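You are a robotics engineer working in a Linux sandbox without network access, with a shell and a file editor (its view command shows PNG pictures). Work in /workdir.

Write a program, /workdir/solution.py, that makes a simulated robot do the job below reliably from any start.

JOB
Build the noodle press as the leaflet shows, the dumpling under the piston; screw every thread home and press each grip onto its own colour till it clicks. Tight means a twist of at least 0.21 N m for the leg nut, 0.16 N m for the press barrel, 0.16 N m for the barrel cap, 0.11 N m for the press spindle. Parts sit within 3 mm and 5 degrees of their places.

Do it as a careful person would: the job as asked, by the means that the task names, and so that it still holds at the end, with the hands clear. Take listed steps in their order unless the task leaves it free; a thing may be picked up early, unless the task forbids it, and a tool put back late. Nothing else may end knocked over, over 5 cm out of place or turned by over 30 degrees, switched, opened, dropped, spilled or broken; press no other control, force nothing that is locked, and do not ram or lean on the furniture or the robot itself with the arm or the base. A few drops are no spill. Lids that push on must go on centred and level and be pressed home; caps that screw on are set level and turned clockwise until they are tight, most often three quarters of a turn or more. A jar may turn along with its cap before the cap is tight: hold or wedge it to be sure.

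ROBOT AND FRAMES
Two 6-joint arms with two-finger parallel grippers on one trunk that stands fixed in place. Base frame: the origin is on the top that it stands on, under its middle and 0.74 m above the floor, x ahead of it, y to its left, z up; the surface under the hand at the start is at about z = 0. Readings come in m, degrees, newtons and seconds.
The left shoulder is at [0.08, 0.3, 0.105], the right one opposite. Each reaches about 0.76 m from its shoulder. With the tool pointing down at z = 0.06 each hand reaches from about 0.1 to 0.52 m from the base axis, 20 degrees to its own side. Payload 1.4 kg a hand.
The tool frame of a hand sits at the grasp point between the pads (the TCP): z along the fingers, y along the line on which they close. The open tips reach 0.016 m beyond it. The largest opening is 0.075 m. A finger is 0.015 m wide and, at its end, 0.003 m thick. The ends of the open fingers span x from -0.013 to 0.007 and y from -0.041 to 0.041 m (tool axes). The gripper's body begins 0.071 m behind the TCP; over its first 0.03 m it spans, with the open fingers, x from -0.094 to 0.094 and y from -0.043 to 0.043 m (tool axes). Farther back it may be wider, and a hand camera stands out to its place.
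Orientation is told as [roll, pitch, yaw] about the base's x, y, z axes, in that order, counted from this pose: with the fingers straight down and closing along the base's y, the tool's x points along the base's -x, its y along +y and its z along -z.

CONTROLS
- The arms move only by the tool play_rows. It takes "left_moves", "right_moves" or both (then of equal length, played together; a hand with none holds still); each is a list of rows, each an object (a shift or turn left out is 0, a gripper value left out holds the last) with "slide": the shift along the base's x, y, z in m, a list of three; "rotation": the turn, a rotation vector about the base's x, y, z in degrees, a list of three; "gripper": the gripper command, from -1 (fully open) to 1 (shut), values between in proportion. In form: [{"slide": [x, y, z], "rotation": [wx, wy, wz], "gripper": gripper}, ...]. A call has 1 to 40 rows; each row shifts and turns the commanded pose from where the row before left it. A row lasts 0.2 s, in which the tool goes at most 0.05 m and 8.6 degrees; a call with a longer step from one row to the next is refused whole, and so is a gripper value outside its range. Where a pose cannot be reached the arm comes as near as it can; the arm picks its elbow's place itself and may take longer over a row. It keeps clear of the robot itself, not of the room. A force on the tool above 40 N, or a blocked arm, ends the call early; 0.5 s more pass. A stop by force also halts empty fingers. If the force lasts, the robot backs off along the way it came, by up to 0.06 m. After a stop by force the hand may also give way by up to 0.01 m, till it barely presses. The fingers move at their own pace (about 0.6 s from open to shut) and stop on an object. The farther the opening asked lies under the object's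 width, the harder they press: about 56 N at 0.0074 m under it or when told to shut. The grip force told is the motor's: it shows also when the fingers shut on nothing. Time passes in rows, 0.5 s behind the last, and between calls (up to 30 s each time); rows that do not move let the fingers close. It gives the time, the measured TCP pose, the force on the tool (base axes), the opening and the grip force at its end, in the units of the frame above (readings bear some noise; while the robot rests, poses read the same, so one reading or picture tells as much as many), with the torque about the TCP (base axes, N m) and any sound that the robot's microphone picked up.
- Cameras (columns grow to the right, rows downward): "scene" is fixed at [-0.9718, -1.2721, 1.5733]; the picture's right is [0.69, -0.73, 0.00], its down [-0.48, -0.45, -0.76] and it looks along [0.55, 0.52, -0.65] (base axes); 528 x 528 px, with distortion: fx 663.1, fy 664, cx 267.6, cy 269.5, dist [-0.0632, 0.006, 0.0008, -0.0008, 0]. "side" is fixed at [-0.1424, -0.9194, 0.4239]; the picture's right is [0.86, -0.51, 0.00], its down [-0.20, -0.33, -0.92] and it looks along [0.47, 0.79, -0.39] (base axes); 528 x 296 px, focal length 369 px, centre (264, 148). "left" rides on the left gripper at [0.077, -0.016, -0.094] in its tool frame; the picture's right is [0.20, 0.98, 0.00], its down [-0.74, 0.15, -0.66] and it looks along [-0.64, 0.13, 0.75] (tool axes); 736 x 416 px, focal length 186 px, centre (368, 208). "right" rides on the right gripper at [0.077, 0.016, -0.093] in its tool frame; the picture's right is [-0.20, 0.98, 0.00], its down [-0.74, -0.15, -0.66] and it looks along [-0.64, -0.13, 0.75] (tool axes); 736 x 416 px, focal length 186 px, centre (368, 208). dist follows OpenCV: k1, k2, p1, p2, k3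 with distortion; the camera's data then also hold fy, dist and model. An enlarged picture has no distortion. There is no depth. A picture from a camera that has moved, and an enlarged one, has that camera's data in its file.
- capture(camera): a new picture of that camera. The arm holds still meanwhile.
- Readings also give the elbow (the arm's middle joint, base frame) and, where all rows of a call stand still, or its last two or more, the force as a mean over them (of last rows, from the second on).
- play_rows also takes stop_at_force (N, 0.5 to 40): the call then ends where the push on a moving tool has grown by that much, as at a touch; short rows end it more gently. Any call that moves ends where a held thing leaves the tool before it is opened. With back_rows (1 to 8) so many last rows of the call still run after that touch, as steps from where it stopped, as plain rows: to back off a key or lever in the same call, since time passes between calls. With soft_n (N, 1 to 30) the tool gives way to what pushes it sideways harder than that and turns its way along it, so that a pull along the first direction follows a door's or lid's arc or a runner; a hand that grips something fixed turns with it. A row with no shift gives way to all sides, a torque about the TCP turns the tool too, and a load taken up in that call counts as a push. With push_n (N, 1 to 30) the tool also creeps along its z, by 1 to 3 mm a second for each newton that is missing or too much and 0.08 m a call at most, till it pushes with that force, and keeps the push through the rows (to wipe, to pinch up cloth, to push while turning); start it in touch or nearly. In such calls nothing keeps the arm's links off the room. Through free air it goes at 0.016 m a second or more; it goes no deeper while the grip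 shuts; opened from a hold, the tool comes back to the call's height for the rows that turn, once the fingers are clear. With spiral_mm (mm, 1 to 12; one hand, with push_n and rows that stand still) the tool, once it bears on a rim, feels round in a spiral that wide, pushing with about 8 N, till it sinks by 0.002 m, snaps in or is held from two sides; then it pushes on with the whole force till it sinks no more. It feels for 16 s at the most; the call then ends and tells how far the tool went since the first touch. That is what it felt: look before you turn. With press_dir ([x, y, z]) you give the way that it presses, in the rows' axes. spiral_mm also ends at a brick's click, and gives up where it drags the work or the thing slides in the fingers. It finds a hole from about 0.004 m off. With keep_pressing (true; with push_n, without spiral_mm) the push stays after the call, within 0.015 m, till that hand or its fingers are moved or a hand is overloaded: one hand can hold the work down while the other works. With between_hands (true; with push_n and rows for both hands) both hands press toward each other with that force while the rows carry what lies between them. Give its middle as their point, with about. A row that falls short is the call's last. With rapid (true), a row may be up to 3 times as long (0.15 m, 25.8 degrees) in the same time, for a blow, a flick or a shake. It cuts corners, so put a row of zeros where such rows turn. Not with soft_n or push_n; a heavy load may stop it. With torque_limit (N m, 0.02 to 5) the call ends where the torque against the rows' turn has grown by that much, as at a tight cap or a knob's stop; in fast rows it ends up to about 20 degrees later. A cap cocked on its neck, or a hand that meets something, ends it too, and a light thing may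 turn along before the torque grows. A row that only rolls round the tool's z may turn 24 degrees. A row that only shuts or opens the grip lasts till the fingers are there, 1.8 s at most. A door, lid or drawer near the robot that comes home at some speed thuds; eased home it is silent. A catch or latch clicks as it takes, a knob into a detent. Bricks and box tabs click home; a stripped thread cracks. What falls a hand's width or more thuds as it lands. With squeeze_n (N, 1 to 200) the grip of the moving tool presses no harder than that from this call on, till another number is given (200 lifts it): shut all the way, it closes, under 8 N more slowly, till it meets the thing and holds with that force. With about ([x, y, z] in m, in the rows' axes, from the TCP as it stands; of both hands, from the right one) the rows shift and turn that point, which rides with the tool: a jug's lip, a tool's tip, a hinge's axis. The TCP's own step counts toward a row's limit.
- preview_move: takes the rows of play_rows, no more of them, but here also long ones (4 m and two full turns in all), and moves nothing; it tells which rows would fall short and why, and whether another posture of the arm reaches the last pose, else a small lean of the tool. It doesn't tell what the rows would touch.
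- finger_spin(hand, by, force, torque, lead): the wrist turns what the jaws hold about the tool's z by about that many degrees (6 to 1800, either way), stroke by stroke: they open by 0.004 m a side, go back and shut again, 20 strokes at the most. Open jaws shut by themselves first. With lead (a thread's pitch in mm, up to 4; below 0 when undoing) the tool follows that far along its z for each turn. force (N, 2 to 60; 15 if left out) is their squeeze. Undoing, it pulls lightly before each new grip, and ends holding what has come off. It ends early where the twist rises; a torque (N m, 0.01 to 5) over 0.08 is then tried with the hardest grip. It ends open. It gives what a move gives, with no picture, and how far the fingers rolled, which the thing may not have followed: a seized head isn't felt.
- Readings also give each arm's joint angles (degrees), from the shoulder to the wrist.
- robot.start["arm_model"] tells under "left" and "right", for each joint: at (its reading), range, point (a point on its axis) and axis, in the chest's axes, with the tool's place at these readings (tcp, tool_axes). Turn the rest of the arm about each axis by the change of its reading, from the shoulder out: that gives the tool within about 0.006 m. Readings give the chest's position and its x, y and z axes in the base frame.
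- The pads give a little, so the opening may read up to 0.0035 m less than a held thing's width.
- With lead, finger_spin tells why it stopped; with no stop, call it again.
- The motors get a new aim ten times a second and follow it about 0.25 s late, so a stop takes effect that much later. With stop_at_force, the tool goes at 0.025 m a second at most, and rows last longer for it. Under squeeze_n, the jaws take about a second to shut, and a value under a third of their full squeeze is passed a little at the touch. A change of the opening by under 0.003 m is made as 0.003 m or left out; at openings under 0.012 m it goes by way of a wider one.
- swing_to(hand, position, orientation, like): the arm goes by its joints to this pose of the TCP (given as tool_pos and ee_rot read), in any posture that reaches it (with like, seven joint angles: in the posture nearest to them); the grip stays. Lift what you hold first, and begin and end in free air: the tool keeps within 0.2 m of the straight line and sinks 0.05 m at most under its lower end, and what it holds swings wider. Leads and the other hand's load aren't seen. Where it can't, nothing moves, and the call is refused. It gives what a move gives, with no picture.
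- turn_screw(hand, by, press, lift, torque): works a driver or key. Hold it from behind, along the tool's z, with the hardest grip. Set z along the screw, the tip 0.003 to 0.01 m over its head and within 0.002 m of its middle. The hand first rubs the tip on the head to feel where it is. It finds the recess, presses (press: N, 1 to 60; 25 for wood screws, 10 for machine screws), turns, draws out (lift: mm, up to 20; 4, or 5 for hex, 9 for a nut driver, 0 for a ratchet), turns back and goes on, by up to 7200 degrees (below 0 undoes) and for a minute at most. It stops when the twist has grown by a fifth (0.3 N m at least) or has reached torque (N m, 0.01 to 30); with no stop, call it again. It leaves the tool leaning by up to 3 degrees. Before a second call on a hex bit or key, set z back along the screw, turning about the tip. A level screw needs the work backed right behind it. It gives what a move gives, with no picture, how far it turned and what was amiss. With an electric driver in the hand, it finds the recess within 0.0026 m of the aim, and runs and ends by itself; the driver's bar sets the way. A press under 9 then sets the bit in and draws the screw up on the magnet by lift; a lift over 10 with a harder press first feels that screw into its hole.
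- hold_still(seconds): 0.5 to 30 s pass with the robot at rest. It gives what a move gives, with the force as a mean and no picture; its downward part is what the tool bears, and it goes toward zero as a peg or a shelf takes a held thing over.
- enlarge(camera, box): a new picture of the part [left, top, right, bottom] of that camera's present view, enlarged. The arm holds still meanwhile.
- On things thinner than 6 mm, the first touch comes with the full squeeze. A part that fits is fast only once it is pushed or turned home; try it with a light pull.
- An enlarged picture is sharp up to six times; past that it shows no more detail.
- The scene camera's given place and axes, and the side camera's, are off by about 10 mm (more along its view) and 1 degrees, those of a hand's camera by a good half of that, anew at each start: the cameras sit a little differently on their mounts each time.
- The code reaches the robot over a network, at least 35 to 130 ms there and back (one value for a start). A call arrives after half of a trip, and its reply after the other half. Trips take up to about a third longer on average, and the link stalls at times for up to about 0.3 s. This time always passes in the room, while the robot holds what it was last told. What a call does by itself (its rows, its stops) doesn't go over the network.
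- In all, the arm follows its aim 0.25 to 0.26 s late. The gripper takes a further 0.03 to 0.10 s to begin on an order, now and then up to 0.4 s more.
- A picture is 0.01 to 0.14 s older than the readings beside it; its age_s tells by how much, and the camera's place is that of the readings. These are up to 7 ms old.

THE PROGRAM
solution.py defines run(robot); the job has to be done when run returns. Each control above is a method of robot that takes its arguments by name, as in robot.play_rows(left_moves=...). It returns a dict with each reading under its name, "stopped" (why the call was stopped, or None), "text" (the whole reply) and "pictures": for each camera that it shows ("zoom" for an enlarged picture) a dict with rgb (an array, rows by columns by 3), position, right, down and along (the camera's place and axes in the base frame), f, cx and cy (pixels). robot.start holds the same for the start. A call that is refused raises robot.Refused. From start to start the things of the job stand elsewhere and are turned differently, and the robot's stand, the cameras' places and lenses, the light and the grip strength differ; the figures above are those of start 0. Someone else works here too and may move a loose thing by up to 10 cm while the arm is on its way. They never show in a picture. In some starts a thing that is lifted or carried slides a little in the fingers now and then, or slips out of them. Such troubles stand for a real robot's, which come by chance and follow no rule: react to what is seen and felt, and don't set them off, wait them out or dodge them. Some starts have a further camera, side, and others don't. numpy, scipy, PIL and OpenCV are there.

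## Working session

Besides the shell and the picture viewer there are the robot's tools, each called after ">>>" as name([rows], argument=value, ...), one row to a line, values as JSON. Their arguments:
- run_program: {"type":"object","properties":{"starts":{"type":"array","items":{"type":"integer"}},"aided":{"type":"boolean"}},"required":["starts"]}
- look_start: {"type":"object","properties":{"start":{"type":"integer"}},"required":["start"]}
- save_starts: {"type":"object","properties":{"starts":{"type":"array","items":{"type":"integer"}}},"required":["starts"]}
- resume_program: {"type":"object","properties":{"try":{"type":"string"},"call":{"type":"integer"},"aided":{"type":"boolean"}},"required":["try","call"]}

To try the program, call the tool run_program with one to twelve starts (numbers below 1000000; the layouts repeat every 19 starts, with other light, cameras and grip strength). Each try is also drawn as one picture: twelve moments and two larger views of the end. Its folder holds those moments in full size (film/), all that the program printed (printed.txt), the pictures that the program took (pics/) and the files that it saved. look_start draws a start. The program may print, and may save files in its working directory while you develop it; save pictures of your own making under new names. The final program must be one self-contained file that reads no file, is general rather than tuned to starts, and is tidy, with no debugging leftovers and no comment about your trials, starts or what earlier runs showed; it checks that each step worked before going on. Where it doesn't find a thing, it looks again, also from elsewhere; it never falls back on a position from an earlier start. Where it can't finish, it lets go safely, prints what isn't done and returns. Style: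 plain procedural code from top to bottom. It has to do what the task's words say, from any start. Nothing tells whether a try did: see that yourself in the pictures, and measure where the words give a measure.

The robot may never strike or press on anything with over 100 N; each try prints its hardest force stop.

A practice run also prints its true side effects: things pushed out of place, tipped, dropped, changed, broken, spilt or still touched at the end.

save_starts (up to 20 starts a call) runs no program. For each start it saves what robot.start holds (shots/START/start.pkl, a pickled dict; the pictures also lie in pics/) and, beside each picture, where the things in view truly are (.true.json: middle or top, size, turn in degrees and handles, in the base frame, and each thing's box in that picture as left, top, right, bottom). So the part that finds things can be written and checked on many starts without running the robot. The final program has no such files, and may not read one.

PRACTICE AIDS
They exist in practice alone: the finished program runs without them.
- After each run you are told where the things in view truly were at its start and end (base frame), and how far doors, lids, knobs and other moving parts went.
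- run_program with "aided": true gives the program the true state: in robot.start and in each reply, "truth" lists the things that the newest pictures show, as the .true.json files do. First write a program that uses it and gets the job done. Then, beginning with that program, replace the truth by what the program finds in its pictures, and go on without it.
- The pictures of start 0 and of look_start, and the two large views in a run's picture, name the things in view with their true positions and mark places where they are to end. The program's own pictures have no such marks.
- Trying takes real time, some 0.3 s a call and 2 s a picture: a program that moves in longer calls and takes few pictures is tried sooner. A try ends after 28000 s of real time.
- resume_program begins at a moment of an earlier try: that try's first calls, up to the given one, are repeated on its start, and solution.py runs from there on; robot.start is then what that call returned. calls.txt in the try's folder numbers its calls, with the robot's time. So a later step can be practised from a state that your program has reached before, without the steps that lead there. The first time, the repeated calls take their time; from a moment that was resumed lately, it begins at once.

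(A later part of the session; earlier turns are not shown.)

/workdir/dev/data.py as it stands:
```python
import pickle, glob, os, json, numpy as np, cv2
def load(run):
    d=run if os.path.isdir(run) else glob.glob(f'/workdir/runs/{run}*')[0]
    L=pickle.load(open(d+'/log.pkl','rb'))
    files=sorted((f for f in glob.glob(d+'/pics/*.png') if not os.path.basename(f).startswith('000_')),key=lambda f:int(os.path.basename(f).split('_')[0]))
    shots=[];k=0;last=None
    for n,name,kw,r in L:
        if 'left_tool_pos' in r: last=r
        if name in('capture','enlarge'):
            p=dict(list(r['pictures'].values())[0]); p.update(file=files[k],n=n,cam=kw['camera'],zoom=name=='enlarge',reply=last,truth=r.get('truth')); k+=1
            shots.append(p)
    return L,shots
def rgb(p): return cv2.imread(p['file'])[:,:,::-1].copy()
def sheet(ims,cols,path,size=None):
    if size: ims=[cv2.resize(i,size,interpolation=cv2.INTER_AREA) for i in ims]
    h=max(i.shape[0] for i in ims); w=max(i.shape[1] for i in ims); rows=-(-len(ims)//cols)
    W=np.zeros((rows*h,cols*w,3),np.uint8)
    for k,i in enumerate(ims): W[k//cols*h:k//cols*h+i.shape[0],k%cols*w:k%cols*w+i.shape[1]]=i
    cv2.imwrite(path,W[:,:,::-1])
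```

```bash
cd /workdir/dev; cat vis0.py models0.py kerr.py kerr3.py cal0.py carve.py; cat ../solution.py
```

```text
import numpy as np, cv2
from kin import *
def circle(r,z,at=(0,0),arc=(0,360),step=0.002):
    n=max(6,int(r*(arc[1]-arc[0])*RAD/step+.371)); a=(arc[0]+(np.arange(n)+0.5)/n*(arc[1]-arc[0]))*RAD
    return np.c_[at[0]+r*np.cos(a),at[1]+r*np.sin(a),np.full(n,z),-np.sin(a),np.cos(a),np.zeros(n)]
def line(a,b,step=0.002):
    a,b=np.array(a,float),np.array(b,float); L=np.linalg.norm(b-a); n=max(2,int(L/step+.371))
    k=((np.arange(n)+0.5)/n)[:,None]
    return np.c_[a+(b-a)*k,np.tile((b-a)/L,(n,1))]
def loop(pts,z,step=0.002):
    return np.vstack([line([*a,z],[*b,z],step) for a,b in zip(pts,list(pts[1:])+[pts[0]])])
def rect(hx,hy,at=(0,0)): return [(at[0]+sx*hx,at[1]+sy*hy) for sx,sy in((1,1),(-1,1),(-1,-1),(1,-1))]
def posts(pts,z0,z1,step=0.002): return np.vstack([line([*p,z0],[*p,z1],step) for p in pts])
def moved(T,e): return np.c_[apply(T,e[:,:3]),e[:,3:]@T[:3,:3].T]
def box(hx,hy,z0,z1,at=(0,0),yaw=0):
    R=axis_turn(2,yaw); N=np.vstack([np.eye(3),-np.eye(3)])
    d=np.array([at[0]+hx,at[1]+hy,z1,hx-at[0],hy-at[1],-z0])
    return np.c_[N@R.T,d]
def lathe(prof,at=(0,0)): return [(at[0],at[1],*a,*b) for a,b in zip(prof,prof[1:])]
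def outline(walls,eye,counts=None,step=0.002):
    out=[]
    for x,y,r0,z0,r1,z1 in walls:
        k=(r1-r0)/(z1-z0); d=np.hypot(eye[0]-x,eye[1]-y); c=(r0+k*(eye[2]-z0))/d
        if abs(c)>=0.999: continue
        for s in(-1,1):
            a=np.arctan2(eye[1]-y,eye[0]-x)+s*np.arccos(c)
            out.append(line([x+r0*np.cos(a),y+r0*np.sin(a),z0],[x+r1*np.cos(a),y+r1*np.sin(a),z1],step))
    return out
def hidden(model,eye,pts,slack=0.0012):
    d=pts-eye; far=1-slack/np.linalg.norm(d,axis=1); hit=np.zeros(len(pts),bool)
    with np.errstate(all='ignore'):
        for B in model.get('blocks',[]):
            den=d@B[:,:3].T; t=(B[:,3]-0.0002-B[:,:3]@eye)/den
            a=np.where(den<0,t,0).max(1); b=np.where(den>=0,t,9).min(1)
            hit|=(a<b)&(a<far)
        for x,y,r0,z0,r1,z1 in model.get('skins',[]):
            o=eye-[x,y,0]
            if z0==z1:
                t=(z0-o[2])/d[:,2]; r=np.hypot(o[0]+t*d[:,0],o[1]+t*d[:,1])
                hit|=(t>0)&(t<far)&(r>min(r0,r1)-1e-9)&(r<max(r0,r1)-0.0002)
                continue
            k=(r1-r0)/(z1-z0); ro=r0-0.0002+k*(o[2]-z0)
            A=d[:,0]**2+d[:,1]**2-(k*d[:,2])**2; Bq=o[0]*d[:,0]+o[1]*d[:,1]-ro*k*d[:,2]; C=o[0]**2+o[1]**2-ro**2
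            s=np.sqrt(Bq*Bq-A*C)
            for t in((-Bq-s)/A,(-Bq+s)/A):
                z=o[2]+t*d[:,2]; hit|=(t>0)&(t<far)&(z>min(z0,z1))&(z<max(z0,z1))
    return hit
def samples(model,T,eye):
    e=apply(inverse(T),eye)
    return np.vstack(model['edges']+outline(model.get('walls',[]),e))
def project(p,C,P):
    v=apply(inverse(C),P); return p['f']*v[:,:2]/v[:,2:]+[p['cx']-0.5,p['cy']-0.5],v
def project_edges(p,C,E):
    u,v=project(p,C,E[:,:3]); t=E[:,3:]@C[:3,:3]
    t2=t[:,:2]-v[:,:2]/v[:,2:]*t[:,2:]; L=np.linalg.norm(t2,axis=1)+1e-9
    return u,np.c_[-t2[:,1],t2[:,0]]/L[:,None],v,L
def prep(img): return cv2.GaussianBlur(np.log(img.astype(np.float32)+25),(0,0),0.7)
def profiles(im,u,n,K,along=(-1.5,0,1.5)):
    k=np.arange(-K-1,K+2,dtype=np.float32); t=np.c_[n[:,1],-n[:,0]]; acc=0
    for a in along:
        m=((u+a*t)[:,None,:]+k[None,:,None]*n[:,None,:]).astype(np.float32)
        acc=acc+cv2.remap(im,m[...,0],m[...,1],cv2.INTER_LINEAR,borderMode=cv2.BORDER_REPLICATE)
    acc/=len(along); g=(acc[:,2:]-acc[:,:-2])/2
    return np.sqrt((g**2).mean(2))
def nearest_edges(G,sig):
    K=G.shape[1]//2; k=np.arange(-K+1,K); mid=G[:,1:-1]
    peak=(mid>=G[:,:-2])&(mid>G[:,2:])
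    sc=np.where(peak,np.minimum(mid,0.08)**0.7*np.exp(-0.5*(k/sig)**2),0); j=sc.argmax(1); i=np.arange(len(G))
    a,b,c=G[i,j],G[i,j+1],G[i,j+2]
    return k[j]+np.clip(0.5*(a-c)/np.minimum(a-2*b+c,-1e-9),-.5,.5),np.where(sc[i,j]>0,b,0)
def cam_pose(p):
    R=np.array([p['right'],p['down'],p['along']]).T; U,_,V=np.linalg.svd(R); return pose(p['position'],U@V)
def nudge(T,d): return pose(T[:3,3]+d[:3],turn(d[3:])@T[:3,:3])
from vis0 import *
D=dict(b_h=0.014,b_rt=0.098,b_hs=0.012,b_ri=0.041,b_ro=0.046,b_rh=0.018,s_R=0.08,s_o=0.0115,s_i=0.0075,s_h=0.036,b_r=0.1,
 l_w=0.007,l_sh=0.072,l_r=0.004,l_h=0.096,l_rt=0.003,
 p_R=0.08,p_w=0.013,p_h=0.010,p_hole=0.0048,p_hub=0.036,p_ro=0.0305,p_ri=0.0275,p_H=0.017,p_rb=0.021,p_zb=0.005,
 d_r=0.027,d_ri=0.024,d_h=0.015,
 pi_r=0.024,pi_h=0.008,pi_s=0.008,pi_st=0.007,pi_H=0.03,
 n_r=0.0137,n_rt=0.0128,n_h=0.014,n_i=0.004,
 ba_R=0.036,ba_h1=0.014,ba_h2=0.022,ba_r=0.028,ba_ri=0.025,ba_H=0.078,
 c_R=0.031,c_h=0.012,c_r=0.0128,c_H=0.027,c_i=0.005,
 sp_z0=0.055,sp_z1=0.063,sp_L=0.052,sp_w=0.008,sp_x=0.043,sp_r=0.0035,sp_H=0.079,sp_c=0.0075,sp_s=0.005,sp_r2=0.0035,
 g_r=0.0105,g_rt=0.0085,g_c=0.026,g_H=0.028,g_i=0.004,
 di_R=0.055,di_H=0.029,di_r=0.039,di_z=0.002,di_ri=0.036,
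 du_r=0.021,du_rt=0.016,du_H=0.036,du_c=0.008)
ANG=[90*RAD,210*RAD,330*RAD]
def build(D):
    g=type('g',(),D); M={}
    sock=np.vstack([loop(rect(g.s_o,g.s_o,(g.s_R,0)),g.s_h),loop(rect(g.s_i,g.s_i,(g.s_R,0)),g.s_h),posts(rect(g.s_o,g.s_o,(g.s_R,0)),0.018,0.036)])
    M['press base']=dict(edges=[circle(g.b_rt,g.b_h,step=.004),circle(g.b_r,g.b_hs,step=.004),circle(g.b_r,0.0,step=.004),circle(g.b_ri,g.b_rh,step=.003),circle(g.b_ro,g.b_rh,step=.003)]+[moved(pose(axes=axis_turn(2,a)),sock) for a in ANG],
        skins=lathe([(g.b_r,0),(g.b_r,g.b_hs),(g.b_rt,g.b_h),(0,g.b_h)]),blocks=[box(g.s_o,g.s_o,0,g.s_h,(g.s_R,0),a) for a in ANG])
    sq=rect(g.l_w,g.l_w)
    M['press leg']=dict(edges=[loop(sq,g.l_sh),posts(sq,0.026,0.07),circle(g.l_rt,g.l_h,step=.0015)],walls=lathe([(g.l_r,0.074),(g.l_r,0.094)]),skins=lathe([(g.l_r,g.l_sh),(g.l_r,g.l_h-.001),(g.l_rt,g.l_h),(0,g.l_h)]),blocks=[box(g.l_w,g.l_w,0,g.l_sh)])
    arm=np.vstack([circle(g.p_hole,g.p_h,(g.p_R,0),step=.0015)]+[e for z in(0,g.p_h) for e in(circle(g.p_w,z,(g.p_R,0),(-90,90)),line([0.036,g.p_w,z],[0.08,g.p_w,z]),line([0.036,-g.p_w,z],[0.08,-g.p_w,z]),circle(g.p_hub,z,arc=(25,95)))])
    M['press top plate']=dict(edges=[moved(pose(axes=axis_turn(2,a)),arm) for a in ANG]+[circle(g.p_ro,g.p_H),circle(g.p_ri,g.p_H),circle(g.p_rb,g.p_zb),circle(g.p_rb,0)],
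        skins=lathe([(g.p_hub,0),(g.p_hub,g.p_h),(g.p_ro,g.p_h),(g.p_ro,g.p_H),(g.p_ri,g.p_H),(g.p_ri,g.p_zb),(g.p_rb,g.p_zb),(g.p_rb,0)])+[s for a in ANG for s in lathe([(g.p_w,0),(g.p_w,g.p_h),(0,g.p_h)],(g.p_R*np.cos(a),g.p_R*np.sin(a)))],
        blocks=[box(0.024,g.p_w,0,g.p_h,(0.056,0),a) for a in ANG])
    def round_part(prof,rings,walls): return dict(edges=[circle(*prof[i],step=min(.002,prof[i][0]*.4)) for i in rings],skins=lathe(prof),walls=[lathe(prof)[i] for i in walls])
    M['noodle die']=round_part([(g.d_r,0),(g.d_r,g.d_h),(g.d_ri,g.d_h),(g.d_ri,0.003),(0,0.003)],[0,1,2],[0])
    M['press piston']=round_part([(g.pi_r,0),(g.pi_r,g.pi_h),(g.pi_s,g.pi_h),(g.pi_s,g.pi_H-.001),(g.pi_st,g.pi_H),(0,g.pi_H)],[0,1,4],[0,2])
    M['leg nut']=round_part([(g.n_r,0.001),(g.n_r,g.n_h-.001),(g.n_rt,g.n_h),(g.n_i,g.n_h),(g.n_i,0)],[0,1,3],[0])
    M['press barrel']=round_part([(g.ba_R,0),(g.ba_R,g.ba_h1),(g.ba_r,g.ba_h2),(g.ba_r,g.ba_H),(g.ba_ri,g.ba_H),(g.ba_ri,0.015)],[0,1,2,3,4],[0,2])
    M['barrel cap']=round_part([(g.c_R,0),(g.c_R,g.c_h),(g.c_r,g.c_h),(g.c_r,g.c_H),(g.c_i,g.c_H),(g.c_i,0.01)],[0,1,3,4],[0,2])
    bar=rect(g.sp_L,g.sp_w)
    pins=[(-g.sp_x,0,g.sp_r),(g.sp_x,0,g.sp_r2)]
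    M['press spindle']=dict(edges=[loop(bar,g.sp_z0),loop(bar,g.sp_z1)]+[e for x,y,r in pins for e in(circle(r,g.sp_H,(x,y),step=.0015),circle(g.sp_c,g.sp_z1+.001,(x,y)))],
        walls=[w for x,y,r in pins for w in lathe([(r,0.065),(r,0.078)],(x,y))]+lathe([(g.sp_s,0.026),(g.sp_s,0.054)]),skins=[w for x,y,r in pins for w in lathe([(r,g.sp_z1),(r,g.sp_H),(0,g.sp_H)],(x,y))],blocks=[box(g.sp_L,g.sp_w,g.sp_z0,g.sp_z1)])
    M['red spindle grip']=round_part([(0,0),(g.g_i,0),(g.g_r,0),(g.g_r,g.g_c),(g.g_rt,g.g_H),(0,g.g_H)],[1,2,3,4],[2])
    M['noodle dish']=round_part([(g.di_r,0),(g.di_R,g.di_H),(g.di_ri,g.di_z),(0,g.di_z)],[0,1,2],[0])
    M['rice dumpling']=round_part([(g.du_rt,0),(g.du_r,g.du_c),(g.du_r,g.du_H-g.du_c),(g.du_rt,g.du_H),(0,g.du_H)],[0,1,2,3],[0,1,2])
    return M
def true_pose(t):
    R=axis_turn(2,t['yaw']*RAD); c=np.array(t['centre'],float); z=t['foot_top_z'][0]
    if 'grip' in t['name']:
        R=R@axis_turn(1,90*RAD); return pose([c[0],c[1],0.0105]-R[:,2]*0.014,R)
    p=np.array([c[0],c[1],max(z,0)])
    if t['name']=='press top plate': p=p-R@[0,0.02,0]
    return pose(p,R)
from ba import *
from mv0 import mount
from scipy.optimize import least_squares
cams,things,D,off=pickle.load(open('ba2.pkl','rb'))
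skip={122,128,188,203,206}
def gravity(side,q):
    F=chain(side,q); tau=np.zeros(6)
    ms=[(1,apply(F[1],[0,0,0.132]),1.4),(2,apply(F[2],[0.13,0,0.05]),0.95),(3,apply(F[3],[0,0,-0.06]),0.4),(4,apply(F[4],[0,0,-0.01]),0.35),(5,apply(F[5],[-0.005,0,-0.07]),0.6)]
    for j in range(6):
        for k,p,m in ms:
            if k>=j: tau[j]+=np.cross(p-F[j][:3,3],[0,0,-9.81*m])@F[j][:3,JOINT_AXIS[j]]
    return tau
rec={}
for side in ROOT:
    R=[];prevq=None
    for v,C in zip(views,cams):
        p=v[0]
        if p['cam']!=side: continue
        q=read_joints(p['reply'],side); dq=np.sign(q-prevq) if prevq is not None else np.zeros(6); prevq=q
        if p['n'] in skip: continue
        q2=solve_joints(side,read_tool(p['reply'],side),False)
        R.append(((q+q2)/2,dq,gravity(side,q),C,cam_pose(p)))
    rec[side]=R
def fit(side,terms,show=True):
    R=rec[side]
    def feats(q,dq,tau): return {'off':np.ones(6),'grav':tau,'sgn':np.tanh(tau/0.05),'dir':dq,'lin':q,'sin':np.sin(q),'cos':np.cos(q),'sin2':np.sin(2*q),'cos2':np.cos(2*q)}
    def res(x,raw=False):
        out=[]
        for q,dq,tau,C,C0 in R:
            f=feats(q,dq,tau); qq=q+sum(f[t]*x[6+6*i:12+6*i] for i,t in enumerate(terms))
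            Cm=forward(side,qq)@nudge(mount(side),x[:6])
            out.append(np.r_[(C[:3,3]-Cm[:3,3])*1000,turn_vector(C[:3,:3]@Cm[:3,:3].T)/RAD*4])
        if raw: return np.array(out)
        return np.r_[np.ravel(out),x[:3]/0.005*.3,x[3:6]/0.01*.3,x[6:]/0.03*.3]
    s=least_squares(res,np.zeros(6+6*len(terms)),loss='soft_l1',f_scale=0.5); r=res(s.x,True)
    print(side,terms,'rms mm',np.sqrt((r[:,:3]**2).mean(0)),'deg',np.sqrt((r[:,3:]**2).mean(0))/4)
    if show:
        print('  mount',s.x[:3]*1000,s.x[3:6]/RAD)
        for i,t in enumerate(terms): print('  ',t,s.x[6+6*i:12+6*i]/RAD)
    return r
if __name__=='__main__':
  for side in ROOT:
    print(np.abs([r[2] for r in rec[side]]).max(0))
    for terms in (['off'],['off','grav'],['off','grav','sgn'],['off','grav','sgn','dir'],['off','grav','sgn','dir','lin'],['off','grav','sgn','dir','sin','cos']):
        fit(side,terms,len(terms)>2)
from kerr import *
def fit2(side,terms,show=True):
    R=rec[side]
    size={'root':6,'links':15,'tilts':15}
    o={};k=6
    for t in terms: o[t]=slice(k,k+size.get(t,6)); k+=size.get(t,6)
    def feats(q,dq,tau): return {'off':np.ones(6),'grav':tau*.3,'sgn':np.tanh(tau/0.05),'dir':dq,'lin':q,'sin':np.sin(q),'cos':np.cos(q),'sin2':np.sin(2*q),'cos2':np.cos(2*q)}
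    def res(x,raw=False):
        out=[]
        for q,dq,tau,C,C0 in R:
            f=feats(q,dq,tau); qq=q+sum(f[t]*x[o[t]] for t in terms if t in f)
            T=pose(ROOT[side])
            if 'root' in o: T=nudge(T,x[o['root']]*[.3,.3,.3,1,1,1])
            for j in range(6):
                l=LINKS[j].copy()
                if j and 'links' in o: l=l+x[o['links']][3*j-3:3*j]*.1
                T=T@pose(l)
                if j and 'tilts' in o: T=T@pose(axes=turn(x[o['tilts']][3*j-3:3*j]*.3))
                T=T@pose(axes=axis_turn(JOINT_AXIS[j],qq[j]))
            Cm=T@pose(WRIST_TO_TCP,DOWN_AXES)@nudge(mount(side),x[:6])
            out.append(np.r_[(C[:3,3]-Cm[:3,3])*1000,turn_vector(C[:3,:3]@Cm[:3,:3].T)/RAD*4])
        if raw: return np.array(out)
        return np.r_[np.ravel(out),x[:3]/0.005*.3,x[3:6]/0.01*.3,x[6:]/0.03*.3]
    s=least_squares(res,np.zeros(k),loss='soft_l1',f_scale=0.5,max_nfev=15); r=res(s.x,True)
    print(side,terms,'rms mm',np.sqrt((r[:,:3]**2).mean(0)),'deg',np.sqrt((r[:,3:]**2).mean(0))/4)
    if show:
        print('  mount',s.x[:3]*1000,s.x[3:6]/RAD)
        for t in terms: print('  ',t,s.x[o[t]]*([300,300,300,57.3,57.3,57.3] if t=='root' else 100 if t=='links' else 57.3*.3 if t in('tilts','grav') else 57.3))
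    return r
if __name__=='__main__':
  for side in ROOT:
    for terms in (['off','root'],['off','root','grav'],['off','root','grav','dir','sgn'],['off','root','grav','dir','links'],['off','root','grav','dir','sin','cos'],['off','root','grav','dir','links','tilts']):
        fit2(side,terms)
from kerr import *
import os
def true_tool(side,q,x):
    tau=gravity(side,q); qq=q+x[12:18]+x[18:24]*tau*.3+x[24:30]*np.tanh(tau/.05)*[0,0,0,1,1,0]
    return nudge(pose(ROOT[side]),x[6:12]*[.3,.3,.3,1,1,1])@pose(-ROOT[side])@forward(side,qq)
def true_cam(side,q,x): return true_tool(side,q,x)@nudge(mount(side),x[:6])
if not os.path.exists('cal0.pkl'):
    X={}
    for side in ROOT:
        def res(x):
            out=[]
            for q,dq,tau,C,C0 in rec[side]:
                Cm=true_cam(side,q,x); out.append(np.r_[(C[:3,3]-Cm[:3,3])*1000,turn_vector(C[:3,:3]@Cm[:3,:3].T)/RAD*4])
            return np.r_[np.ravel(out),x[:3]/0.005*.3,x[3:6]/0.01*.3,x[6:]/0.03*.3]
        X[side]=least_squares(res,np.zeros(30),loss='soft_l1',f_scale=0.5,max_nfev=15).x
    pickle.dump(X,open('cal0.pkl','wb'))
X=pickle.load(open('cal0.pkl','rb'))
def qof(p,side): return solve_joints(side,read_tool(p['reply'],side),False)
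from cal0 import *
L,sh=load('007')
z=[p for p in sh if p['cam']=='left' and p['n']<78]
def rel(p): return inverse(true_tool('right',qof(p,'right'),X['right']))@true_cam('left',qof(p,'left'),X['left'])
def rectify(p,C,y,s=4):
    xs=np.arange(-110,30,1/s)/1000; zs=np.arange(-100,30,1/s)/1000
    P=np.stack(np.broadcast_arrays(xs[None,:],y,zs[:,None]),-1).reshape(-1,3)
    u,v=project(p,C,P); u=u.reshape(len(zs),len(xs),2).astype(np.float32)
    im=cv2.convertScaleAbs(cv2.remap(rgb(p),u[...,0],u[...,1],cv2.INTER_LINEAR),alpha=1.8)
    for k in range(0,140,10): im[::4,k*s]=(0,255,255) if k!=110 else (255,0,0)
    for k in range(0,130,10): im[k*s,::4]=(0,255,255) if k!=100 else (255,0,0)
    return im
zz={p['n']:p for p in z}
ims=[rectify(zz[n],rel(zz[n]),y) for n,y in((6,0.0375),(30,-0.0375),(18,0.0375))]
# carve
g=np.arange(-130,130,2)/1000; gz=np.arange(-280,30,2)/1000
P=np.stack(np.meshgrid(g,g,gz,indexing='ij'),-1).reshape(-1,3).astype(np.float32); out=np.zeros(len(P),int)
for p in z:
    m=cv2.dilate((cv2.GaussianBlur(rgb(p),(0,0),.7).max(2)<105).astype(np.uint8),np.ones((2,2)))
    u,v=project(p,rel(p),P); u=np.round(u).astype(int); ok=(v[:,2]>0.01)&(u[:,0]>=0)&(u[:,0]<736)&(u[:,1]>=0)&(u[:,1]<416)
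    out[ok]+=m[u[ok,1],u[ok,0]]==0
V=(out==0).reshape(len(g),len(g),len(gz))
def show(A):
    im=cv2.resize(np.clip((A.T>0)*70+A.T*5,0,255).astype(np.uint8),None,fx=4,fy=4,interpolation=cv2.INTER_NEAREST); im=np.dstack([im]*3)
    for k in range(10,260,20): im[::4,k*2]=(0,255,255) if k!=130 else (255,0,0)
    for k in range(0,310,20): im[k*2,::4]=(0,255,255) if k!=280 else (255,0,0)
    return im
ims+=[show(V.sum(1)),show(V.sum(0)),show(V[:,:,100:].sum(2)[:, :])]
sheet(ims,3,'/workdir/pics/a.png')
import sys; sys.path.insert(0,'/workdir/dev')
from mv0 import *
def aim(side,eye,target):
    best=None
    al=np.array(target)-eye; al/=np.linalg.norm(al)
    for roll in np.arange(0,360,10):
        r=np.cross(al,UP); r/=np.linalg.norm(r); r=turn(al*roll*RAD)@r
        T=pose(eye,np.array([r,np.cross(al,r),al]).T)
        for up in (25,):
            T2=T@pose(axes=axis_turn(0,-up*RAD))@inverse(mount(side))
            q=solve_joints(side,T2)
            if q is not None and T2[2,3]>0.12 and (best is None or abs(q[5])<best[0]): best=(abs(q[5]),T2)
def run(robot):
    try: work(robot)
    finally: dump()
def work(robot):
    begin(robot)
    jmove('right',pose([0.3,-0.3,0.16],tool_axes(0)))
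    jmove('left',pose([0.3,0.3,0.16],tool_axes(0)))
    P=np.array([0.3,-0.08,0.14])
    for eye in ([0.25,0.2,0.14],[0.22,0.17,0.25]):
        T=aim('left',np.array(eye),P+[0,0,0.05]); print(T)
        if T is None: continue
        jmove('left',T)
        for yaw,st in ((0,0),(45,0),(90,0),(135,0),(-45,0),(-70,0),(0,45),(0,80),(90,0)):
            R=tool_axes(yaw*RAD) if st==0 else axis_turn(0,st*RAD)@tool_axes(yaw*RAD)
            G=pose(P,R)
            if solve_joints('right',G) is None: print('no',yaw,st); continue
            jmove('right',G,3)
            r=call('capture',camera='left')
            zoom_at('left',r['pictures']['left'],apply(G,[-0.01,0,-0.03]),0.075)
            call('enlarge',camera='side',box=[180,40,358,190])
    jmove('right',pose([0.2,-0.45,0.1],tool_axes(-50*RAD,-20*RAD)))
    jmove('left',pose([0.3,0.5,0.1],tool_axes(50*RAD,-10*RAD)))
    for g in (-1,-0.5,0,0.5,1):
        r=call('play_rows',left_moves=[{'gripper':g}]*4,right_moves=[{'gripper':g}]*4); print(g,r['left_finger_gap'],r['right_finger_gap'])
        for s in ROOT:
            call('capture',camera=s); call('enlarge',camera=s,box=[200,150,554,350])
    dump()
```

View /workdir/start0/pics/000_scene.png

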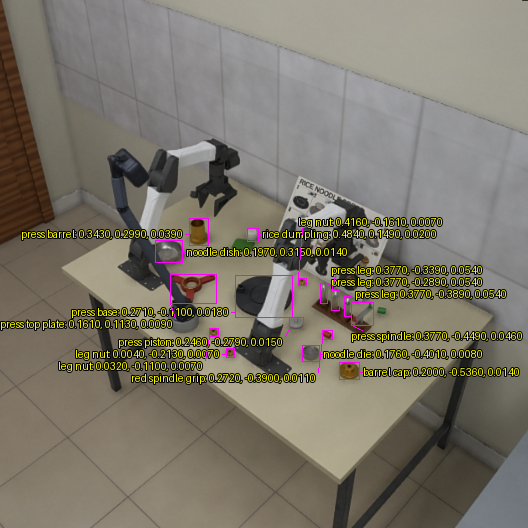

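```bash
cd /workdir/dev; sed -i 's/for k in range(0,310,20): im/for k in range(0,im.shape[0]\/\/2,20): im/' carve.py; time python carve.py; ls -la ../pics/a.png
```

```text
-rw-r--r-- 1 agent agent 1062823 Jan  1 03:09 ../pics/a.png
real	0m6.667s
user	0m9.862s
sys	0m1.112s
```

View /workdir/pics/a.png

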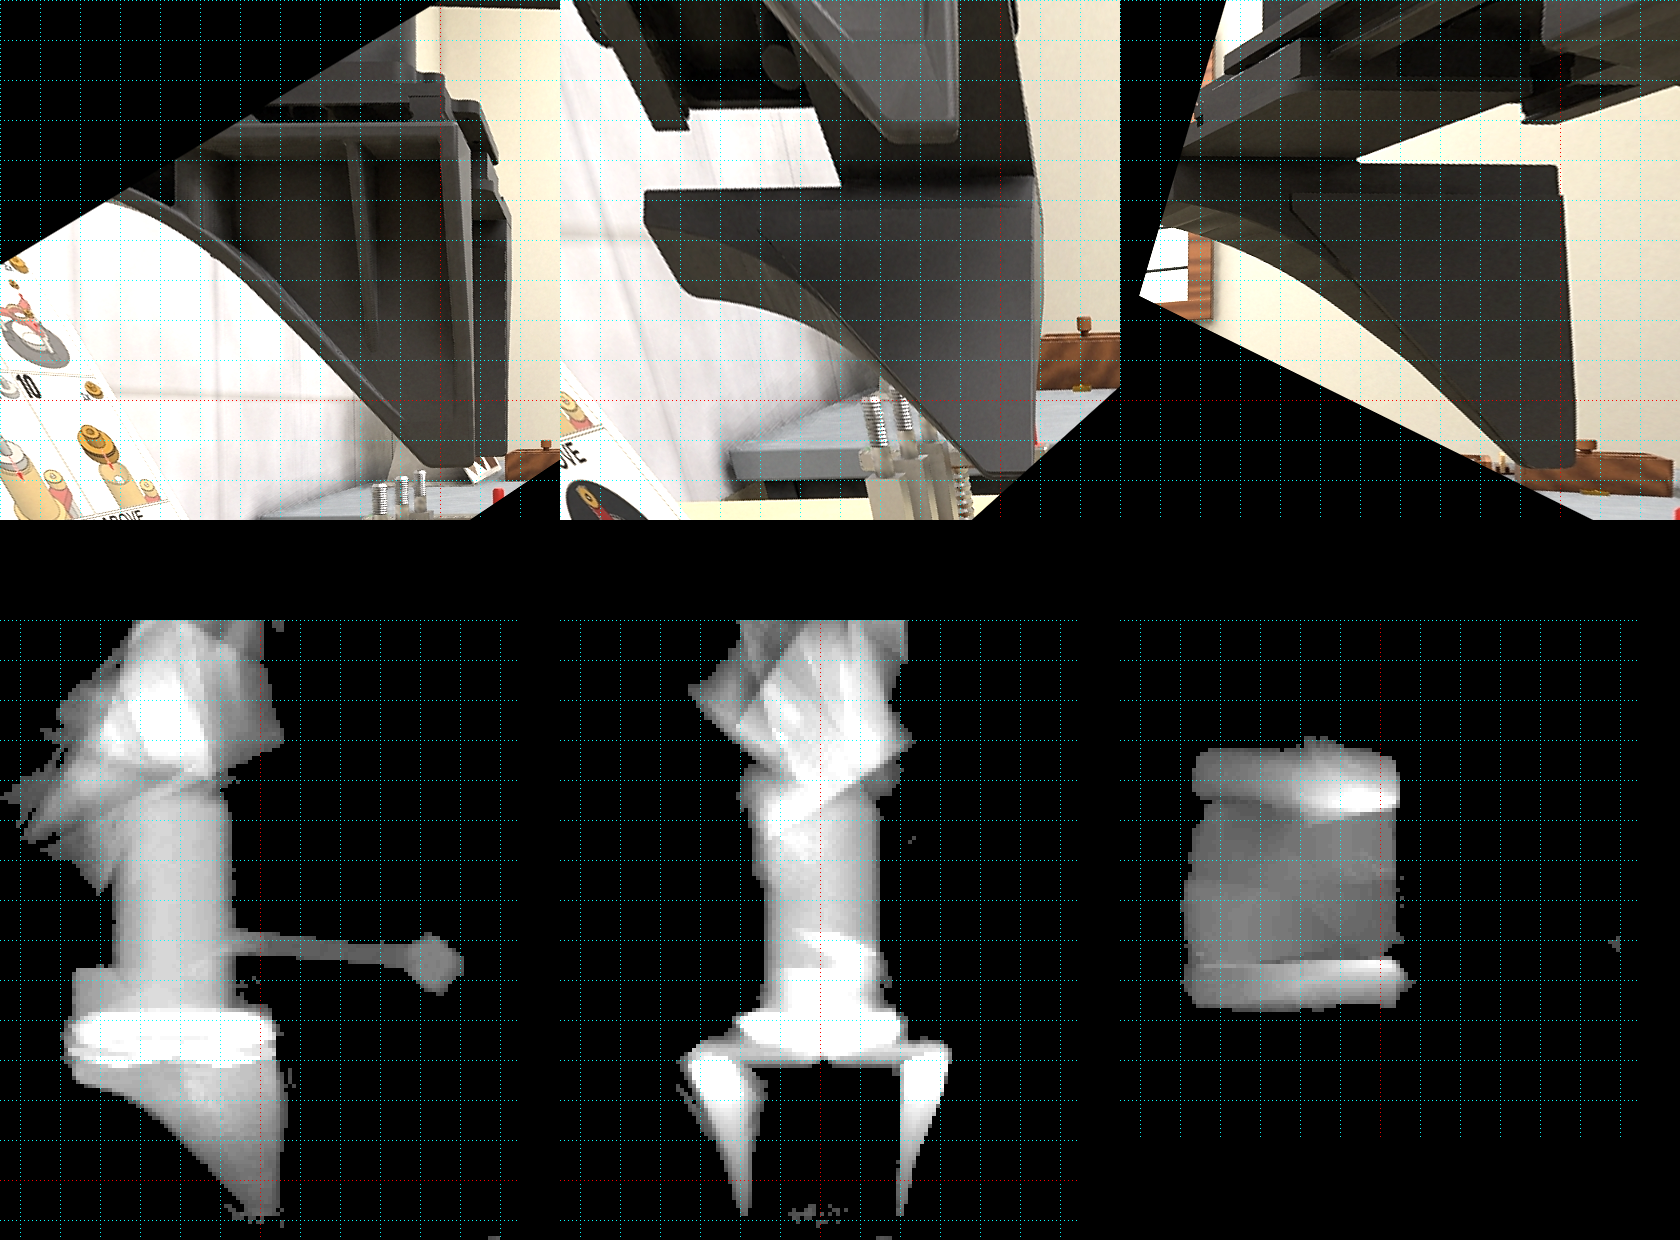

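```bash
cd /workdir/dev
python - <<'E'
from data import *
ims=[cv2.imread(f'/workdir/shots/{n}/pics/000_{"right" if n%2 else "left"}.png')[:,:,::-1] for n in range(19)]
sheet(ims,4,'/workdir/pics/a.png',(460,260))
E
```

```text
(no output)
```

```bash
ls -la /workdir/pics/a.png
```

```text
-rw-r--r-- 1 agent agent 3060630 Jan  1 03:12 /workdir/pics/a.png
```

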